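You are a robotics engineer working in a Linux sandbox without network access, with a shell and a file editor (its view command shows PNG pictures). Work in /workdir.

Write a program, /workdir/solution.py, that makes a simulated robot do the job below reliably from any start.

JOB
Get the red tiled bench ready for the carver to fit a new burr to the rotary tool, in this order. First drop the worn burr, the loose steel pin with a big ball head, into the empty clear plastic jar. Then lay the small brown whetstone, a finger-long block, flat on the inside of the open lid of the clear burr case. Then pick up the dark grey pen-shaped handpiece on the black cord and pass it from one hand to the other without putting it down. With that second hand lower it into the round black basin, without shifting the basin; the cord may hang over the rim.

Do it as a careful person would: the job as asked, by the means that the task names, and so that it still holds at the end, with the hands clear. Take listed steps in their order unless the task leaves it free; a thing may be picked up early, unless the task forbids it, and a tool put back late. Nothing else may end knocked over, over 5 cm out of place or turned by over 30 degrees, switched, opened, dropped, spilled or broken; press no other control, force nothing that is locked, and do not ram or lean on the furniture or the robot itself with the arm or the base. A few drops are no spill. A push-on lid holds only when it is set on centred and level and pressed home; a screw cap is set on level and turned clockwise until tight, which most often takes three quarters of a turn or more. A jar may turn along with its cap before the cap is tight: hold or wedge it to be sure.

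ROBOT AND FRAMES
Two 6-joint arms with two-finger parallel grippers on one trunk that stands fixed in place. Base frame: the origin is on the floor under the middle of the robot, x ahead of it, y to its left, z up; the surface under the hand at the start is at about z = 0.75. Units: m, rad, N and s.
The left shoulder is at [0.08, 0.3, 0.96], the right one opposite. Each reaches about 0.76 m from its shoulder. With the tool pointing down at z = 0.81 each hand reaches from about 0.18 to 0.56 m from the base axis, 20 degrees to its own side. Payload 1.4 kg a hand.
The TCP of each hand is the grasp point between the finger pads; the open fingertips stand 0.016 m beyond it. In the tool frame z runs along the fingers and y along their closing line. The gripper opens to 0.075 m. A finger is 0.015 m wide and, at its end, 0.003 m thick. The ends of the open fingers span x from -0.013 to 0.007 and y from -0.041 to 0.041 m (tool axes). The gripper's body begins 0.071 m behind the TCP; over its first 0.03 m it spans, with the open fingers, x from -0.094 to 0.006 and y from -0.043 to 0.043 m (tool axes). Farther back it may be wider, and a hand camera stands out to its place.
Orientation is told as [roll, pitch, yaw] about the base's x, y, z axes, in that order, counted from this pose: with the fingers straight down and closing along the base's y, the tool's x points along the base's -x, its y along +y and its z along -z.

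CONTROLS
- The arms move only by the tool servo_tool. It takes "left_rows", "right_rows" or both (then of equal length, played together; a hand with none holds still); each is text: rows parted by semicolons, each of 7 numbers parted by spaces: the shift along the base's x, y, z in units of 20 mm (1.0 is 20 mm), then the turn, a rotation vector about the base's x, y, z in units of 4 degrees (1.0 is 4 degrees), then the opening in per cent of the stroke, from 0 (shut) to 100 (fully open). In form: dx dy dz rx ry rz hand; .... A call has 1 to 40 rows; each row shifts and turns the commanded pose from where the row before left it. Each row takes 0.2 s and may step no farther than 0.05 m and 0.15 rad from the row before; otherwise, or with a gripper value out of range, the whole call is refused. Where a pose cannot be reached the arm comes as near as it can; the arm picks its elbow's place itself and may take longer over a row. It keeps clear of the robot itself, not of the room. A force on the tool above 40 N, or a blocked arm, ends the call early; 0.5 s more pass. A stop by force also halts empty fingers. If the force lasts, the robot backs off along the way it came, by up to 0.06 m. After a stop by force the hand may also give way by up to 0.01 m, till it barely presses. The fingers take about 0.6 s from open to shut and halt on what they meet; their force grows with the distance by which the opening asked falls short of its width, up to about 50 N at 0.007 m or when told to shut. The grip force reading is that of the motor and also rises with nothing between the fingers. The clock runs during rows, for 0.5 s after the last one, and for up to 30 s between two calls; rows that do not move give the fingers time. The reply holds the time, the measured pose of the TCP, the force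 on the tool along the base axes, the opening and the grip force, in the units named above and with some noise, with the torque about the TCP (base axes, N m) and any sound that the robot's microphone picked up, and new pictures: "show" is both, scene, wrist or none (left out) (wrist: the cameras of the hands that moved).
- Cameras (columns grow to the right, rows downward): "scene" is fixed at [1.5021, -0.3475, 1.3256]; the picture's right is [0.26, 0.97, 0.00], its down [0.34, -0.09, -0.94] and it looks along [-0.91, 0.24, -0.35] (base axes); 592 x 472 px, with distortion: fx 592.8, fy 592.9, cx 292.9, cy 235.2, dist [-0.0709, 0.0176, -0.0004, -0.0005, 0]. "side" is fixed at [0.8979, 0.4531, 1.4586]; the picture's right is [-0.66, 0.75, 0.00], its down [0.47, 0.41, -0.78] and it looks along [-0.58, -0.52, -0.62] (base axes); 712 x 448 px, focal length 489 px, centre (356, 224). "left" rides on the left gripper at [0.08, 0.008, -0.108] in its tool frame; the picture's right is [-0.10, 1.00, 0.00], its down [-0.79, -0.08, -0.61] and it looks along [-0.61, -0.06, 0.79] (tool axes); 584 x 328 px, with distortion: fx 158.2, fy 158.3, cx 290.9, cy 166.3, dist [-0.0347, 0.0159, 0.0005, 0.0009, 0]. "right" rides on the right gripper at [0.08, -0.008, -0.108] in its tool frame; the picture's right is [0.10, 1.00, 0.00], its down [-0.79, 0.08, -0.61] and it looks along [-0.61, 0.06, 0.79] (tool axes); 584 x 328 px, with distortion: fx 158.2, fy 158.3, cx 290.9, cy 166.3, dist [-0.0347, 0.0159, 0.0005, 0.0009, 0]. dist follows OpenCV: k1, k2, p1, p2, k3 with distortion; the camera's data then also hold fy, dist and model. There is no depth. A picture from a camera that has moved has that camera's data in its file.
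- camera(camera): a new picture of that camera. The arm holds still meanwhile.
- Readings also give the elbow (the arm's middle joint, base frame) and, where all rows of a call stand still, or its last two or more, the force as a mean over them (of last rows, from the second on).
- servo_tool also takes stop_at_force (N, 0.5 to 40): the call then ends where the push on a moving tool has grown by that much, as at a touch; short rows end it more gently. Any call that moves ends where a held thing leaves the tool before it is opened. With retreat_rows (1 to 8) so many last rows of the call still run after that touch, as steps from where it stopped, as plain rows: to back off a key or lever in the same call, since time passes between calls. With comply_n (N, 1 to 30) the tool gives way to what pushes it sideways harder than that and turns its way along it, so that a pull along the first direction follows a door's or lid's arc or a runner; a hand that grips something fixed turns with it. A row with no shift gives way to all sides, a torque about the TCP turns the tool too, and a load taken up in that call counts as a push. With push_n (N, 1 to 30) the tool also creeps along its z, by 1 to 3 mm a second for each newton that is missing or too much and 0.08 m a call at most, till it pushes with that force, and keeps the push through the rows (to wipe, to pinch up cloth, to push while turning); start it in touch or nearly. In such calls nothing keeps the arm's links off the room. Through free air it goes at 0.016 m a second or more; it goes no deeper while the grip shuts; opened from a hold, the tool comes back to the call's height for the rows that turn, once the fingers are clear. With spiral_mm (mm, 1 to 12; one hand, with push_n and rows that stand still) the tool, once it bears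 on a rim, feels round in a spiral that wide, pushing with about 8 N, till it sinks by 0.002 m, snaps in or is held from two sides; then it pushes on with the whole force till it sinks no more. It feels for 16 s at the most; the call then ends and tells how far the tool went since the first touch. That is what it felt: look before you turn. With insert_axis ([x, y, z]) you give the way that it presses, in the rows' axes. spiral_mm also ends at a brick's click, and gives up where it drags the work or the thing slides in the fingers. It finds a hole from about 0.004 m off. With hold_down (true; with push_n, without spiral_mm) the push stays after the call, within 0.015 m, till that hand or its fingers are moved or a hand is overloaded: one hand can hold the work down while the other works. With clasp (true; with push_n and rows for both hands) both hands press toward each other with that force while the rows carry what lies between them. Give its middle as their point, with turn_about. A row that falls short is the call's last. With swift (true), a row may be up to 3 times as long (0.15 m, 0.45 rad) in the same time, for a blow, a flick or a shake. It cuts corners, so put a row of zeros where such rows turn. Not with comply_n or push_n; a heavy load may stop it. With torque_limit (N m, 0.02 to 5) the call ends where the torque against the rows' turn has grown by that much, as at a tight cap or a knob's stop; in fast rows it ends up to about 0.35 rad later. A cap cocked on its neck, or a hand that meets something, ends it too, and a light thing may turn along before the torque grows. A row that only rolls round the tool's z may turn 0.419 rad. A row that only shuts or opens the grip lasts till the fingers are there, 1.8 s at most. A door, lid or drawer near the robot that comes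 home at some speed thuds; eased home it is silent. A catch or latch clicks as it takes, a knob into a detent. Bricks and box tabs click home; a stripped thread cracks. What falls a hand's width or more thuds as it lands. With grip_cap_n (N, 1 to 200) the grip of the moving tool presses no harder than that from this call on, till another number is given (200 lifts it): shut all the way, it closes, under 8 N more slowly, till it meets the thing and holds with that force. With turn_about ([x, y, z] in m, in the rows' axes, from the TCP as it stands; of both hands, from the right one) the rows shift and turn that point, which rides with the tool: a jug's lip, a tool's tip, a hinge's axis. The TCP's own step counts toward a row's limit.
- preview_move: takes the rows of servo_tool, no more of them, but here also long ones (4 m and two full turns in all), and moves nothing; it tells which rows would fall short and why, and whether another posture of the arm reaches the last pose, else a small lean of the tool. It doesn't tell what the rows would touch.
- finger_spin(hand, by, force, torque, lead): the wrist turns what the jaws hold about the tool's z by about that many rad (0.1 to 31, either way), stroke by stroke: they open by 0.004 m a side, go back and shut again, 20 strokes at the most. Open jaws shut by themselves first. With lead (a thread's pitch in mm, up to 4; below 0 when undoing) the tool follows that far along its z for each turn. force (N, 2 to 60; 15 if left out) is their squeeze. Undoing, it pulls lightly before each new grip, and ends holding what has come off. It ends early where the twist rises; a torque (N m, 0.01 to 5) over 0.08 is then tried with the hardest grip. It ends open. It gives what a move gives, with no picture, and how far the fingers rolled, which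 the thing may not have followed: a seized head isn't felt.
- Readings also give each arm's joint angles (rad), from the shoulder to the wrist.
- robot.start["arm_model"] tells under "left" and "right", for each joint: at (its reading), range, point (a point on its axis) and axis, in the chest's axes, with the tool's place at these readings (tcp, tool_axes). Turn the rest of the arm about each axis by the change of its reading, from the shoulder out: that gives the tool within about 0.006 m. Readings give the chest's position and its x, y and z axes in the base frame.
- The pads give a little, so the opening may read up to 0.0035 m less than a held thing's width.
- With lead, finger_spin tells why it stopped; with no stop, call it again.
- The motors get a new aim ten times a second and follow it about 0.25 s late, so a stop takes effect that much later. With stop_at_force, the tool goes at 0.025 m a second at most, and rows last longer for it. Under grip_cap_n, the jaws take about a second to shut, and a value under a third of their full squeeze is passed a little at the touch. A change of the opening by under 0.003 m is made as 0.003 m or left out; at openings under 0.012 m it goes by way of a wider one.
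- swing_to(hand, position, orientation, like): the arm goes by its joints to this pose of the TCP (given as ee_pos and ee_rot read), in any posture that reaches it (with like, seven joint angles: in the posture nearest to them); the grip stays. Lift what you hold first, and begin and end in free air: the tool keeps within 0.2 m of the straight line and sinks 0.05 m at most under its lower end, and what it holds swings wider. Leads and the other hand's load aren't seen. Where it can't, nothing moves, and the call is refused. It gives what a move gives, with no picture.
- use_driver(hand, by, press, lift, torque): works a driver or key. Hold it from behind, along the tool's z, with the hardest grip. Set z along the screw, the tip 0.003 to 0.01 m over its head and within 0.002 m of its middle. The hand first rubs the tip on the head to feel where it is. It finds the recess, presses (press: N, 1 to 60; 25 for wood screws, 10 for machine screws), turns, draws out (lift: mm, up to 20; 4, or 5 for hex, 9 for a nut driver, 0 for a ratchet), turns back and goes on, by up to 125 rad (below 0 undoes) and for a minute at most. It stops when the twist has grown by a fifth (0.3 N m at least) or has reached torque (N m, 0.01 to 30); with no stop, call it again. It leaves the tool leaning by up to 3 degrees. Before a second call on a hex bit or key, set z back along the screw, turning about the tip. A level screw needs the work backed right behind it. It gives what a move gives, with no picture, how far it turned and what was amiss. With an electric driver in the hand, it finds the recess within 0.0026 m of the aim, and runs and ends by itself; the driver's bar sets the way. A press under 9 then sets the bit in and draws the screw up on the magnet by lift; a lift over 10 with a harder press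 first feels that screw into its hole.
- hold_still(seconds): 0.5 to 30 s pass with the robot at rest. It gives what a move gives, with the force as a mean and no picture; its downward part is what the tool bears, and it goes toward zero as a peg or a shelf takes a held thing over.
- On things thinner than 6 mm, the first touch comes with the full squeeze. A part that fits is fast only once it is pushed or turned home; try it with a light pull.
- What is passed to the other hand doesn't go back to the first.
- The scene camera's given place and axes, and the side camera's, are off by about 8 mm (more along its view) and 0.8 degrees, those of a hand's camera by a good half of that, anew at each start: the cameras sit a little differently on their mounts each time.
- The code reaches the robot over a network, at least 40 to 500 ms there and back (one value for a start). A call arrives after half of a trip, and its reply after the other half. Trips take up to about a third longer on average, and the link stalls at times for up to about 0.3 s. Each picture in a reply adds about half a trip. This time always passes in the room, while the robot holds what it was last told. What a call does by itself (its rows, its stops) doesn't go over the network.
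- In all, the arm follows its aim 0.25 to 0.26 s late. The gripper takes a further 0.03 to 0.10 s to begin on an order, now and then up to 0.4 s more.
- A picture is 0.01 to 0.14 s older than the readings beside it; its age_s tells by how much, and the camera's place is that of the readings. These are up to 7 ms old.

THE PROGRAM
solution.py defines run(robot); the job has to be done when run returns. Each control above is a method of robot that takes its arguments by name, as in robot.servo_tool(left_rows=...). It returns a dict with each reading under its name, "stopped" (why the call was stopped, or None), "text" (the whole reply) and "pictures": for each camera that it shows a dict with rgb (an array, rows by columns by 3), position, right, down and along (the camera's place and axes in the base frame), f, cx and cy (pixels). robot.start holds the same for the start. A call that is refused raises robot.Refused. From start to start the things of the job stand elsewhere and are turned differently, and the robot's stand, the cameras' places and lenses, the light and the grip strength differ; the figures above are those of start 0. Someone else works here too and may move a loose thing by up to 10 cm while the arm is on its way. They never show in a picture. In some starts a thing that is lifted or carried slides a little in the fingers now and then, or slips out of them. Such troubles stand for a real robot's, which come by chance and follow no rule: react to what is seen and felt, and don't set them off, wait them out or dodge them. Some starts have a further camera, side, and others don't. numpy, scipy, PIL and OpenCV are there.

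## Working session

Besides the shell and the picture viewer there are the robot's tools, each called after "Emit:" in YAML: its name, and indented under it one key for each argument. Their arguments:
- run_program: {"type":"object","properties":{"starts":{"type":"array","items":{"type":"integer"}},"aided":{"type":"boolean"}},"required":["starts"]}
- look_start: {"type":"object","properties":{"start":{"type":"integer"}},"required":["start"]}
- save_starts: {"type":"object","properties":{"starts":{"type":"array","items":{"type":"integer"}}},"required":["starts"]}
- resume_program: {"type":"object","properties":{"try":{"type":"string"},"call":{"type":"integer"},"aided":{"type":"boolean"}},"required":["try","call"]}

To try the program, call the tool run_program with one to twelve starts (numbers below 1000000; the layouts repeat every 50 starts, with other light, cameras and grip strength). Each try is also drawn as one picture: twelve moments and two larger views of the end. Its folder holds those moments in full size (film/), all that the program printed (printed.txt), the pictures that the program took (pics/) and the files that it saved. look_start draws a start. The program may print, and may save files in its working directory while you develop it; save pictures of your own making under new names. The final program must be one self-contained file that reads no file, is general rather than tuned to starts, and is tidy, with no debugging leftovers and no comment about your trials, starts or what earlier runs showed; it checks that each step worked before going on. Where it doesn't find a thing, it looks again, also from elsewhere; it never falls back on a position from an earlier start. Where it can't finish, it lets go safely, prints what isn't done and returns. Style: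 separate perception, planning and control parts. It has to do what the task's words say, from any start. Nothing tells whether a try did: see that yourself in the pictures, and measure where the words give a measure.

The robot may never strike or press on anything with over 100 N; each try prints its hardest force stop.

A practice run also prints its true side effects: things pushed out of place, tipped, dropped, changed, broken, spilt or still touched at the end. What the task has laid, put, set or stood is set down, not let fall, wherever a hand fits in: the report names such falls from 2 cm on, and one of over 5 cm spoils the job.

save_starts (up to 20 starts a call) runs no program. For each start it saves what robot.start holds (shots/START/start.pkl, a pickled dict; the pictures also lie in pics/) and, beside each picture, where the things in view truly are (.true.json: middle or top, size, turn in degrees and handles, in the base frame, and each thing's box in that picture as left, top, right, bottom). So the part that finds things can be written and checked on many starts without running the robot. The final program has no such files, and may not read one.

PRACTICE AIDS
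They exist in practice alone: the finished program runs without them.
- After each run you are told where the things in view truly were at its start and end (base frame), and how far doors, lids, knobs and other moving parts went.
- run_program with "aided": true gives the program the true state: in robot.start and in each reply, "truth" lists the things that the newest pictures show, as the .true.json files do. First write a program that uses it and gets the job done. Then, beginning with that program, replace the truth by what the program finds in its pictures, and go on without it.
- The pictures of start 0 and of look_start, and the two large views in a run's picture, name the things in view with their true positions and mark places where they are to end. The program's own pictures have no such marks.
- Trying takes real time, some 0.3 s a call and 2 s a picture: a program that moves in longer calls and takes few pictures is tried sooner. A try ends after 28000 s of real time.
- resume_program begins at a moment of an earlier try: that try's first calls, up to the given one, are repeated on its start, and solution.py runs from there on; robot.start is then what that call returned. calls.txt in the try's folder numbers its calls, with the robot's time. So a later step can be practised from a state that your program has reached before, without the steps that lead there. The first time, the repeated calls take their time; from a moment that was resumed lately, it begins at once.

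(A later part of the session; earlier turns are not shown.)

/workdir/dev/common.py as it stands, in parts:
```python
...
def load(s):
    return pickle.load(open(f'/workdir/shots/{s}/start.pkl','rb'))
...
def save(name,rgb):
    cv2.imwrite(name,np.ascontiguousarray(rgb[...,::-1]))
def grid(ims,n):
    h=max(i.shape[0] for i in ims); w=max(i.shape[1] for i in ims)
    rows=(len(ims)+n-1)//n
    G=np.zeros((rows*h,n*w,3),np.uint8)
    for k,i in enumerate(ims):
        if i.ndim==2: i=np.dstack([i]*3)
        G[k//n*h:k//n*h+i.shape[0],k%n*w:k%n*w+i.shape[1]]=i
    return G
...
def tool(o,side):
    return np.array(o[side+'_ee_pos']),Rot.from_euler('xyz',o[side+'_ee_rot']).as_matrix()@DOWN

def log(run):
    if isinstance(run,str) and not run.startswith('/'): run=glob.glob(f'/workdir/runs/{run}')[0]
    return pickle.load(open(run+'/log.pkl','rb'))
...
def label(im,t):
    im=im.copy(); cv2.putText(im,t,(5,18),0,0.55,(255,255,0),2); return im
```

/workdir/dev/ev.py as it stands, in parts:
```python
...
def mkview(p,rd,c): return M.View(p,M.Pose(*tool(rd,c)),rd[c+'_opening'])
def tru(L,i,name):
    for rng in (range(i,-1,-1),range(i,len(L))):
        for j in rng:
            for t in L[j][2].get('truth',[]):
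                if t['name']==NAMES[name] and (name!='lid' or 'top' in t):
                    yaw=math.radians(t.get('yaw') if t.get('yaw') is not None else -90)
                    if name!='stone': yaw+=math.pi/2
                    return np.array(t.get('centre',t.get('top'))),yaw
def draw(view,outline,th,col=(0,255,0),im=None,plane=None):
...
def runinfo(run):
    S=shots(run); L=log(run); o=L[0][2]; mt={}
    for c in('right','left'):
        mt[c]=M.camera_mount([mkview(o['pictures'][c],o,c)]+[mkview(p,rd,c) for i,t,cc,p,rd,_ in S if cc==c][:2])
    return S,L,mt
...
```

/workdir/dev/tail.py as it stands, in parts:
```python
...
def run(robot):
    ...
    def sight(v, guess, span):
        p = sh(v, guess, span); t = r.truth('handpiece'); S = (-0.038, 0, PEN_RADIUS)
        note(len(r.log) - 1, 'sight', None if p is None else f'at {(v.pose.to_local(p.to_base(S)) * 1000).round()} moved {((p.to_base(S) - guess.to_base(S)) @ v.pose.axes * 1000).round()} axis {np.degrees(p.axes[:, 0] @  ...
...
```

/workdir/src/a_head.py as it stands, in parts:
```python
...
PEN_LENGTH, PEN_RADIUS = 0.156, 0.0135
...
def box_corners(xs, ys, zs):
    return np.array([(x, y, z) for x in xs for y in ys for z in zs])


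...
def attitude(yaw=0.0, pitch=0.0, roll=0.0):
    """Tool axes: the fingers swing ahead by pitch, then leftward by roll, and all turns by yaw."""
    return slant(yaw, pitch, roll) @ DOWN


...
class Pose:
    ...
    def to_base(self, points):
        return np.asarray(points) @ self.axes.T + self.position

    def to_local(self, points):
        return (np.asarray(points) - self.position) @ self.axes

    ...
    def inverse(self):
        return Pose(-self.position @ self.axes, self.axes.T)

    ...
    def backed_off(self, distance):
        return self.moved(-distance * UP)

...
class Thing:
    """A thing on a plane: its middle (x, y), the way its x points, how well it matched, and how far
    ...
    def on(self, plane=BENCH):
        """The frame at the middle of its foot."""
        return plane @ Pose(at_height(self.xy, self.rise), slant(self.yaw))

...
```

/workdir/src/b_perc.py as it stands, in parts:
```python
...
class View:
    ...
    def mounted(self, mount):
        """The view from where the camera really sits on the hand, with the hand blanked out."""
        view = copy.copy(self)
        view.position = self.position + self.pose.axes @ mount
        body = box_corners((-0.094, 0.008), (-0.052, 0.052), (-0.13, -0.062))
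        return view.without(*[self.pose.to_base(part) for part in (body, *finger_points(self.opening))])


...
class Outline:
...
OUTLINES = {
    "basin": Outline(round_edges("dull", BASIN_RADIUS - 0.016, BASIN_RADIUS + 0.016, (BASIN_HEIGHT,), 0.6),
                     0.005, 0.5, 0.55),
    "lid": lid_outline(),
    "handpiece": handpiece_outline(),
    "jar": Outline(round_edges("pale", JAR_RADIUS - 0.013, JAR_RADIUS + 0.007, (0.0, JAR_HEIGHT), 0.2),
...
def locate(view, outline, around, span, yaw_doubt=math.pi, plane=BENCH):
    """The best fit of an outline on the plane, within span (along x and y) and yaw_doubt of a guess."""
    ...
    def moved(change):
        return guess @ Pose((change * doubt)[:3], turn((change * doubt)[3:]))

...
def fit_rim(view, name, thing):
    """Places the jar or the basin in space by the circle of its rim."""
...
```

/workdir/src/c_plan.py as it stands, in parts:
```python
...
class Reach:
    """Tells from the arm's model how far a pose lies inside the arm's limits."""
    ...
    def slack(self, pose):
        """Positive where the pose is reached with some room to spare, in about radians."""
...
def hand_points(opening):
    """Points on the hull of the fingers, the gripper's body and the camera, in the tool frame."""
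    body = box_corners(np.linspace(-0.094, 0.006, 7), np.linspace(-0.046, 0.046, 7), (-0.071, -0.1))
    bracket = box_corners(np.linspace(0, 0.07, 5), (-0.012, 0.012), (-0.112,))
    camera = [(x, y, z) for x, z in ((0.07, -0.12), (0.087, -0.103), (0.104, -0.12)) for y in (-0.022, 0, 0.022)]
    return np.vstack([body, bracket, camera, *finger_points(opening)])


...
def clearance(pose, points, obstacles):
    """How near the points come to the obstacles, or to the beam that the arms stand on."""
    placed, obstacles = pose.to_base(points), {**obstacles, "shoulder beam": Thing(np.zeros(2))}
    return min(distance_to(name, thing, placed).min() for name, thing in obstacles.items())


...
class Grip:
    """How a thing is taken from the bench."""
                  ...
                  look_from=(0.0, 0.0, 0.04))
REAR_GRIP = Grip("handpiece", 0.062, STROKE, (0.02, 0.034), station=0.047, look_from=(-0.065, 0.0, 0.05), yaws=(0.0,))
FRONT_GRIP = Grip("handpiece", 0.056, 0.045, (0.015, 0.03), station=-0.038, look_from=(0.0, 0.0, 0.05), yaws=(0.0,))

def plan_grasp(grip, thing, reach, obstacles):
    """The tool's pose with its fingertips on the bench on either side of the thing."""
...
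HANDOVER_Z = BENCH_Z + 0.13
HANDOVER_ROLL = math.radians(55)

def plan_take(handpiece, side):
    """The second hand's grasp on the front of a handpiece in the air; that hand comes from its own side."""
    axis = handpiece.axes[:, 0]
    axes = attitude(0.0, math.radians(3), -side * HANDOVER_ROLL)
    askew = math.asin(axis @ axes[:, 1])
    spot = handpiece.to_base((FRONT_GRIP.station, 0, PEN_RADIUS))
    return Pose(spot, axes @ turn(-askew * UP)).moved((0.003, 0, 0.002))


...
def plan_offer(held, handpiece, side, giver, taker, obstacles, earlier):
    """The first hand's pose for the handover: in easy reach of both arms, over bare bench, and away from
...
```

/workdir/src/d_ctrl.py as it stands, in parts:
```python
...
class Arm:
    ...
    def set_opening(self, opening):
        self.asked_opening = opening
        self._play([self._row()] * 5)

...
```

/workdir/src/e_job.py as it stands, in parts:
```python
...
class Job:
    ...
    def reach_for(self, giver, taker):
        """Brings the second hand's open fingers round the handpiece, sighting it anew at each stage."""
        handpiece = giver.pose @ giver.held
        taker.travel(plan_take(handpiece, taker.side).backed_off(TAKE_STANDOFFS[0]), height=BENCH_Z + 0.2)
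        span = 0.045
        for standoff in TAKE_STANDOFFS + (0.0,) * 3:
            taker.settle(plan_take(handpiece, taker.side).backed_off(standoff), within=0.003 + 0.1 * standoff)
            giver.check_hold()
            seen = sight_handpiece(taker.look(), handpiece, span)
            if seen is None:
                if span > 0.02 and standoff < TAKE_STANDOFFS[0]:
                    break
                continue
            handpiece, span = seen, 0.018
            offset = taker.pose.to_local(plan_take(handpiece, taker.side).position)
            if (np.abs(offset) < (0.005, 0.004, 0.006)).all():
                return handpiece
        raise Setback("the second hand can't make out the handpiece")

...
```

View /tmp/a.png

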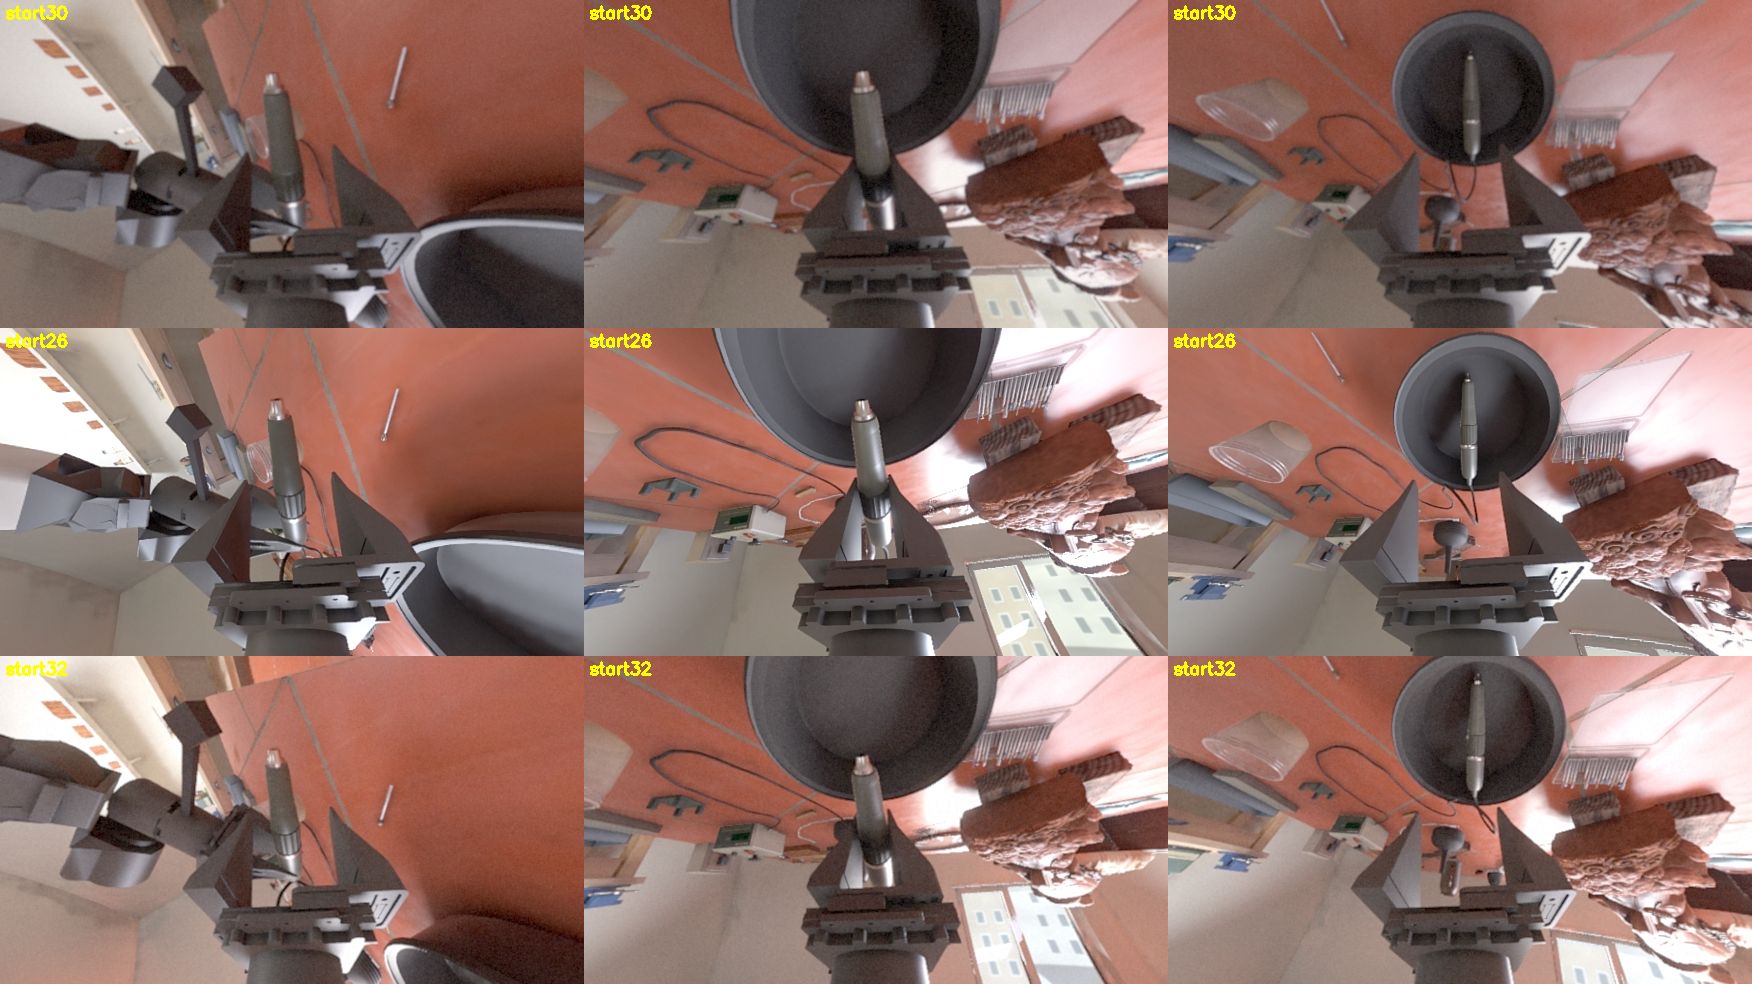

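```bash
cd /workdir; cat > dev/hh.py <<'E'
import sys,types,math,time,glob,os; sys.path.insert(0,'/workdir/dev')
from common import *
from scipy.spatial import cKDTree
M=types.ModuleType('M'); sys.modules['M']=M
exec(''.join(open(f'/workdir/src/{n}.py').read() for n in('a_head','b_perc','c_plan')),M.__dict__)
def dense(op):
    d=np.arange(-0.07,0.0161,0.003); f=np.interp(d,M.FINGER_DEPTH,M.FINGER_FRONT); th=np.interp(d,M.FINGER_DEPTH,M.FINGER_THICKNESS)
    P=[(x,s*(op/2+y),z) for s in(-1,1) for z,a,t in zip(d,f,th) for x in np.arange(a,0.0071,0.003) for y in(0,t*(0.007-a+1e-9)**-1*(x-a))]
    return np.vstack([P,M.box_corners(np.linspace(-0.094,0.006,20),np.linspace(-0.046,0.046,20),(-0.071,-0.1))])
for d in sorted(glob.glob('/workdir/runs/*')):
    run=os.path.basename(d)
    if run[:3] not in sys.argv[1:]: continue
    L=log(run); idx=[i for i,(n,k,o) in enumerate(L) if n!='camera' and k.get('tag','').endswith('reach_for')]
    if not idx: continue
    p0=np.array(L[idx[0]][2]['right_ee_pos']); o=L[idx[-1]][2]
    A=M.Pose(*tool(o,'left')); B=M.Pose(*tool(o,'right'))
    a=dense(o['left_opening']); b=dense(o['right_opening'])
    dd,j=cKDTree(B.to_base(b)).query(A.to_base(a)); k=dd.argmin()
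    oc=L[[i for i in range(idx[-1],len(L)) if 'close_on' in L[i][1].get('tag','')][0]][2]
    print(run,'pushed',((np.array(o['right_ee_pos'])-p0)*1000).round(),'close',((np.array(oc['right_ee_pos'])-o['right_ee_pos'])*1000).round(),'gap',round(dd[k]*1000),(a[k]*1000).round(),(b[j[k]]*1000).round(),'tcp',(A.to_local(B.position)*1000).round(),'rot',np.degrees(o['right_ee_rot']).round())
E
python dev/hh.py 013 014
```

```text
013_start24 pushed [-0. -0.  0.] close [-0. -0.  0.] gap 33 [-50. -37. -34.] [  7.  33. -37.] tcp [-95.  -9.  14.] rot [ 60. -18. -28.]
013_start25 pushed [ 0. -0.  0.] close [0. 0. 0.] gap 43 [-77. -37. -52.] [  7.  34. -40.] tcp [-107.   11.    7.] rot [ 56.  -7. -10.]
013_start26 pushed [0. 0. 0.] close [ 0. -0.  0.] gap 35 [-36. -37. -22.] [  7.  38. -55.] tcp [-87.   8.  22.] rot [ 57. -11. -17.]
013_start27 pushed [ 0. -0.  0.] close [0. 0. 0.] gap 58 [-43. -37. -28.] [  7.  38. -55.] tcp [-111.   -9.   31.] rot [ 58. -16. -23.]
013_start28 pushed [-0. -0.  0.] close [-0.  0.  0.] gap 33 [-53. -37. -37.] [  7.  38. -55.] tcp [-93.  24.   8.] rot [ 58. -13. -21.]
013_start29 pushed [0. 0. 0.] close [ 0. -0.  0.] gap 39 [-70. -37. -49.] [  7.  33. -37.] tcp [-96.  -0.   5.] rot [55. -2. -3.]
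013_start30 pushed [ 0.  0. -0.] close [-0. -0. -1.] gap 33 [-53. -37. -37.] [  7.  38. -55.] tcp [-93.  12.   7.] rot [ 57. -11. -17.]
013_start31 pushed [ 0. -0.  0.] close [0. 0. 0.] gap 20 [-50. -37. -34.] [  6.  35. -43.] tcp [-82.   6.   1.] rot [ 58. -14. -20.]
013_start32 pushed [-0. -0.  0.] close [ 0. -0.  0.] gap 24 [-50. -37. -34.] [  6.  27. -22.] tcp [-80. -19.   4.] rot [ 59. -17. -27.]
013_start34 pushed [ 0. -0. -0.] close [ 0. -0. -0.] gap 12 [-53. -37. -37.] [  5.  29. -28.] tcp [-77.  -9.  -8.] rot [ 59. -16. -24.]
014_start26 pushed [ 0. -0.  0.] close [ 0. -0.  0.] gap 30 [-30. -37. -16.] [  7.  38. -55.] tcp [-79.   8.  22.] rot [ 57. -12. -16.]
014_start30 pushed [ 0. -0.  0.] close [0. 0. 0.] gap 8 [-46. -38. -31.] [  6.  35. -43.] tcp [-70.  12.  -4.] rot [ 57. -12. -17.]
014_start32 pushed [  5. -11.  -4.] close [-3.  5.  1.] gap 2 [-36. -37. -22.] [  6.  26. -19.] tcp [-53. -19.   0.] rot [ 60. -20. -33.]
```

```bash
cd /workdir; cat > dev/hh2.py <<'E'
exec(open('/workdir/dev/hh.py').read().split('for d in sorted')[0])
def gap(gp,gs,ts,tp,roll,op):
    F=M.Pose(np.zeros(3),np.eye(3))
    G=M.Pose(np.array([gs,0,0]),M.attitude(0,math.radians(gp),math.radians(roll))).moved((0,0,-0.002))
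    T=M.Pose(np.array([ts,0,0]),M.attitude(0,math.radians(tp),-math.radians(roll))).moved((0.003,0,0.002))
    return round(cKDTree(G.to_base(dense(0.028))).query(T.to_base(dense(op)))[0].min()*1000)
for cfg in ((.047,-.038,3,55,.075),(.054,-.005,3,55,.075),(.056,-.01,3,55,.075),(.056,-.01,3,55,.06),(.056,-.01,12,55,.06),(.056,-.01,3,62,.06),(.056,-.01,10,62,.06),(.056,-.01,10,66,.06),(.056,-.01,10,70,.06),(.047,-.01,10,66,.06)):
    print(cfg,[gap(gp,*cfg) for gp in(0,12,24,36,40)])
st=load(0); RL,RR=(M.Reach(st['arm_model'][s],st['chest position']) for s in('left','right'))
import dataclasses
M.FRONT_GRIP.station=-0.01; M.REAR_GRIP.station=0.056
for roll in(55,62,66,70):
  M.HANDOVER_ROLL=math.radians(roll); out=[]
  for dx in(-.05,0,.05):
    for dy in(0,.1):
        T=lambda x,y:M.Thing(np.array([x+dx,y+dy]))
        obs={'basin':T(.52,.02),'lid':T(.513,.23),'bottle':T(.45,.45),'jar':T(.5,-.35)}; hp=T(.54,-.21)
        g=M.plan_grasp(M.REAR_GRIP,hp,RR,obs); held=g.inverse@hp.on()
        try:
            of=M.plan_offer(held,hp,1,RR,RL,obs,[]); tk=M.plan_take(of@held,1)
            out.append(f'{of.position[:2].round(2)} {RR.slack(of):.2f} {min(RL.slack(tk),RL.slack(tk.backed_off(.075))):.2f} {min(M.clearance(of,M.hand_points(.03),obs),M.clearance(tk,M.hand_points(.075),obs)):.3f}')
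        except M.Setback: out.append('NO')
  print(roll,*out,sep=' | ')
E
python dev/hh2.py
```

```text
(0.047, -0.038, 3, 55, 0.075) [36, 30, 23, 16, 13]
(0.054, -0.005, 3, 55, 0.075) [18, 14, 7, 1, 1]
(0.056, -0.01, 3, 55, 0.075) [23, 18, 11, 4, 2]
(0.056, -0.01, 3, 55, 0.06) [23, 19, 15, 8, 6]
(0.056, -0.01, 12, 55, 0.06) [31, 27, 20, 12, 10]
(0.056, -0.01, 3, 62, 0.06) [28, 24, 21, 15, 13]
(0.056, -0.01, 10, 62, 0.06) [34, 30, 26, 18, 16]
(0.056, -0.01, 10, 66, 0.06) [35, 33, 29, 21, 17]
(0.056, -0.01, 10, 70, 0.06) [36, 35, 31, 22, 18]
(0.047, -0.01, 10, 66, 0.06) [29, 25, 21, 14, 11]
55 | [ 0.47 -0.19] 0.44 0.26 0.043 | [ 0.53 -0.09] 0.43 0.27 0.042 | [ 0.49 -0.17] 0.56 0.24 0.038 | [ 0.53 -0.09] 0.69 0.27 0.043 | [ 0.49 -0.15] 0.72 0.30 0.038 | [ 0.53 -0.09] 0.92 0.27 0.044
62 | [ 0.49 -0.19] 0.35 0.26 0.034 | [ 0.53 -0.11] 0.47 0.30 0.043 | [ 0.51 -0.17] 0.45 0.24 0.029 | [ 0.55 -0.09] 0.64 0.25 0.034 | [ 0.47 -0.17] 0.58 0.40 0.035 | [ 0.55 -0.07] 0.83 0.29 0.029
66 | [ 0.49 -0.19] 0.30 0.30 0.029 | [ 0.53 -0.11] 0.42 0.34 0.038 | [ 0.51 -0.19] 0.36 0.22 0.029 | [ 0.55 -0.09] 0.62 0.29 0.029 | [ 0.45 -0.17] 0.52 0.52 0.035 | [ 0.45 -0.11] 0.50 0.56 0.055
70 | [ 0.51 -0.21] 0.20 0.19 0.030 | [ 0.55 -0.11] 0.37 0.29 0.039 | [ 0.51 -0.19] 0.29 0.25 0.024 | [ 0.57 -0.09] 0.57 0.24 0.024 | [ 0.43 -0.21] 0.37 0.49 0.052 | [ 0.45 -0.11] 0.38 0.51 0.049
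```

```bash
cd /workdir; sed -i 's/FRONT_GRIP/MIDDLE_GRIP/g' src/*.py dev/hh2.py; python - <<'E'
import sys; sys.path.insert(0,'dev'); from sub import *
sub('C','station=0.047, look_from=(-0.065, 0.0, 0.05)','station=0.056, look_from=(-0.074, 0.0, 0.05)')
sub('C','Grip("handpiece", 0.056, 0.045, (0.015, 0.03), station=-0.038, look_from=(0.0, 0.0, 0.05), yaws=(0.0,))','Grip("handpiece", 0.062, 0.048, (0.02, 0.034), station=-0.01, look_from=(-0.008, 0.0, 0.05), yaws=(0.0,))')
sub('C','HANDOVER_ROLL = math.radians(55)','HANDOVER_ROLL = math.radians(62)')
sub('C','''"""The second hand's grasp on the front of a handpiece in the air; that hand comes from its own side."""''','''"""The second hand's grasp on a handpiece in the air, at its balance; that hand comes from its own side."""''')
sub('C','attitude(0.0, math.radians(3), -side * HANDOVER_ROLL)','attitude(0.0, math.radians(10), -side * HANDOVER_ROLL)')
sub('J','''        span = 0.045
''','''        taker.set_opening(MIDDLE_GRIP.opening)
        span = 0.045
''')
sub('T','S = (-0.038, 0, PEN_RADIUS)','S = (MIDDLE_GRIP.station, 0, PEN_RADIUS)')
E
cat > dev/t1.py <<'E'
from ev import *
ims=[]
for run in ('013_start32','012_start23'):
    S,L,mt=runinfo(run)
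    for i,t,cc,p,rd,_ in [s for s in S if s[2]=='right' and 'survey' in s[1]][2:5]:
        v=mkview(p,rd,cc).mounted(mt[cc]); c,_=tru(L,i,'jar')
        th=M.locate(v,M.OUTLINES['jar'],M.Thing(c[:2]),0.03); r=M.fit_rim(v,'jar',th)
        print(run,i,round(th.score,2),round(r.score,2),((r.xy-c[:2])*1000).round())
        ims.append(label(draw(v,M.OUTLINES['jar'],th),f'{run} {i}'))
save('/tmp/a.png',grid(ims,3))
E
python dev/t1.py
```

```text
013_start32 15 0.32 0.18 [  3. -10.]
013_start32 17 0.65 0.58 [-2.  9.]
013_start32 19 0.5 0.38 [ 4. -8.]
012_start23 15 0.56 0.46 [-17.  -4.]
012_start23 17 0.75 0.61 [-7.  1.]
012_start23 19 0.64 0.45 [-4. -5.]
```

View /tmp/a.png

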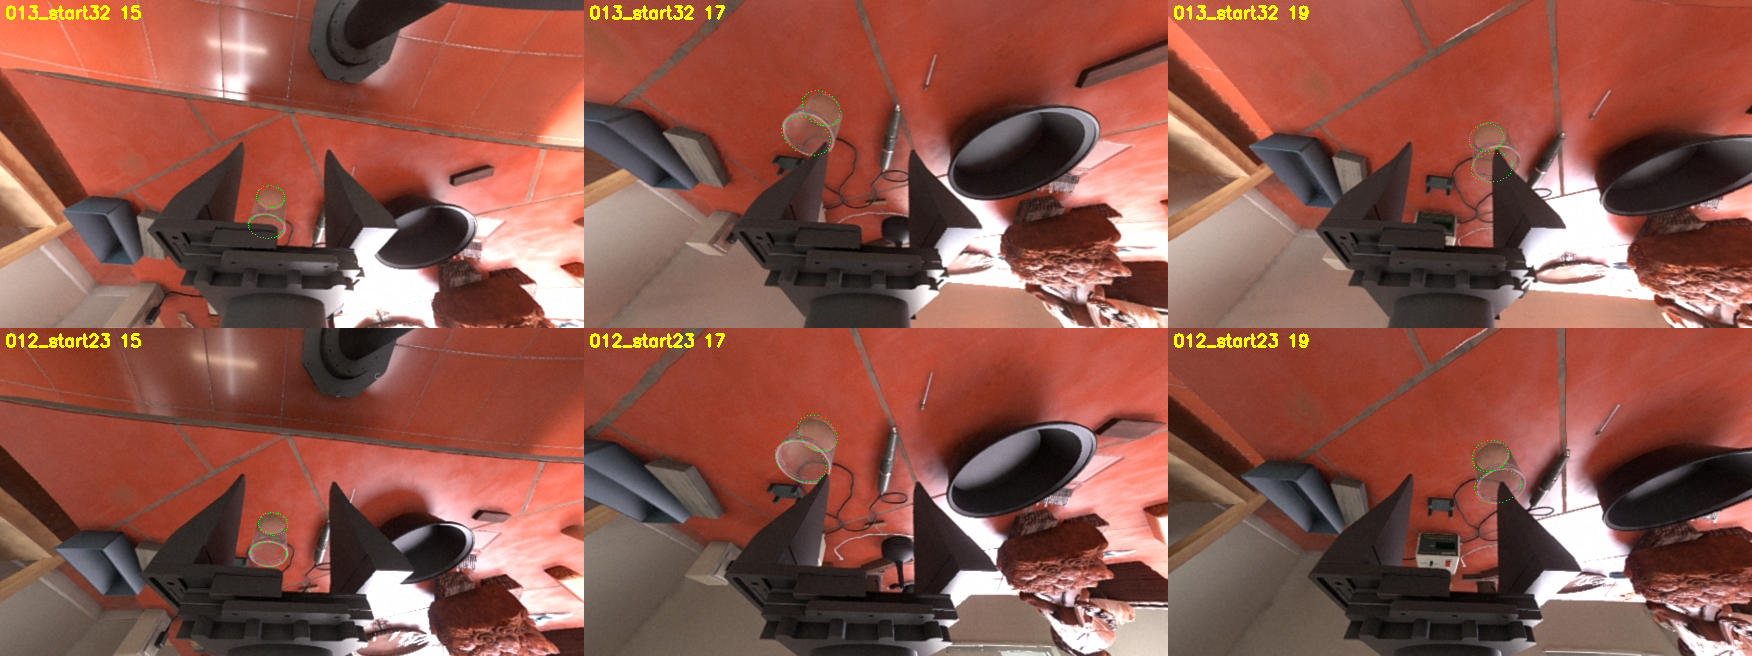

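```bash
cd /workdir; for s in 27 31 32; do grep -h " lid \|slid stone\|!!" runs/013_start$s/notes.txt | grep -v "search\|jar" | cut -c1-100 | head -22; done; cat > dev/t1.py <<'E'
from ev import *
ims=[]
for run in ('013_start27','013_start31','013_start32'):
    S,L,mt=runinfo(run)
    a=[s for s in S if s[1].endswith('lid/home_in/look_past_load')]; b=[s for s in S if s[1].endswith('lid/look_past_load')]
    ims+=[label(s[3]['rgb'],f'{run} {s[0]}') for s in ((a[-1],b[0],b[-1]) if len(b)>1 else (a[0],a[-1],b[0]))]
save('/tmp/a.png',grid(ims,3))
E
python dev/t1.py
```

```text
70 track lid find/spot [0.509 0.329] 1 s=0.97 rise=0 err=[-4. -1.] 1
71 shows lid [-13.  29.] 33 False:0.36
93 slid stone [-14.  -0.  19.] by 13.8 op 0.0272
95 slid stone [-14.  -0.  19.] by 0.7 op 0.0272
95 track lid home_in/look_past_load [0.516 0.336] 4 s=0.67 rise=0 err=[3. 6.] 4
97 slid stone [-14.  -0.  19.] by 0.1 op 0.0272
97 track lid home_in/look_past_load [0.514 0.334] 4 s=0.69 rise=0 err=[1. 4.] 4
109 slid stone [-8. -0. 18.] by -6.7 op 0.0278
109 !! Setback in laying the whetstone on the lid: the lid has moved.
115 slid stone [-14.  -0.  19.] by 6.2 op 0.0272
115 track lid home_in/look_past_load NONE
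117 track lid home_in/find/spot NONE
119 track lid home_in/find/spot NONE
121 track lid home_in/find/spot NONE
123 track lid home_in/find/spot NONE
125 track lid home_in/find/spot [0.508 0.328] 1 s=0.79 rise=0 err=[-5. -2.] 1
127 slid stone [-13.  -0.  19.] by -0.5 op 0.0272
127 track lid home_in/look_past_load [0.509 0.343] 3 s=0.97 rise=0 err=[-4. 13.] 3
129 slid stone [-13.  -0.  19.] by -0.5 op 0.0272
129 track lid home_in/look_past_load [0.508 0.346] 1 s=0.88 rise=0 err=[-5. 16.] 1
143 slid stone [-13.  -0.  19.] by 0.3 op 0.0278
148 track lid confirm [0.508 0.33 ] 3 s=0.88 rise=0 err=[-4.  0.] 3
50 track lid find/spot [0.517 0.28 ] 3 s=0.95 rise=0 err=[ 4. -0.] 3
51 shows lid [-23.  24.] 31 False:0.31
72 slid stone [-1. -0. 16.] by 1.4 op 0.027
74 slid stone [-2. -0. 16.] by 0.5 op 0.027
74 track lid home_in/look_past_load [0.509 0.29 ] 2 s=0.87 rise=0 err=[-4. 10.] 2
76 slid stone [-1. -0. 16.] by -0.6 op 0.027
76 track lid home_in/look_past_load [0.509 0.294] 1 s=0.92 rise=0 err=[-4. 14.] 1
87 slid stone [-0. -0. 16.] by -1.1 op 0.0278
92 track lid confirm [0.518 0.284] 3 s=0.88 rise=0 err=[3. 4.] 3
92 shows lid [8. 8.] -2 True:0.93
158 !! Done.
187 track lid find/spot [0.554 0.278] 1 s=0.97 rise=0 err=[-9. -2.] 1
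188 shows lid [17. 21.] -46 False:0.31
208 slid stone [ 4.  0. 13.] by -5.1 op 0.0273
210 slid stone [ 4.  0. 13.] by unseen op 0.0273
210 track lid home_in/look_past_load [0.558 0.288] 1 s=0.96 rise=0 err=[-5.  8.] 1
212 slid stone [ 4.  0. 13.] by unseen op 0.0273
212 track lid home_in/look_past_load [0.554 0.3  ] -1 s=0.94 rise=0 err=[-9. 20.] -1
214 slid stone [ 4.  0. 13.] by unseen op 0.0273
214 track lid home_in/look_past_load [0.556 0.301] 1 s=0.87 rise=0 err=[-7. 21.] 1
225 slid stone [ 4.  0. 14.] by 0.5 op 0.0278
230 track lid confirm [0.553 0.279] 0 s=0.91 rise=0 err=[-9. -1.] 0
230 shows lid [14.  6.] 2 True:0.99
287 !! Done.
```

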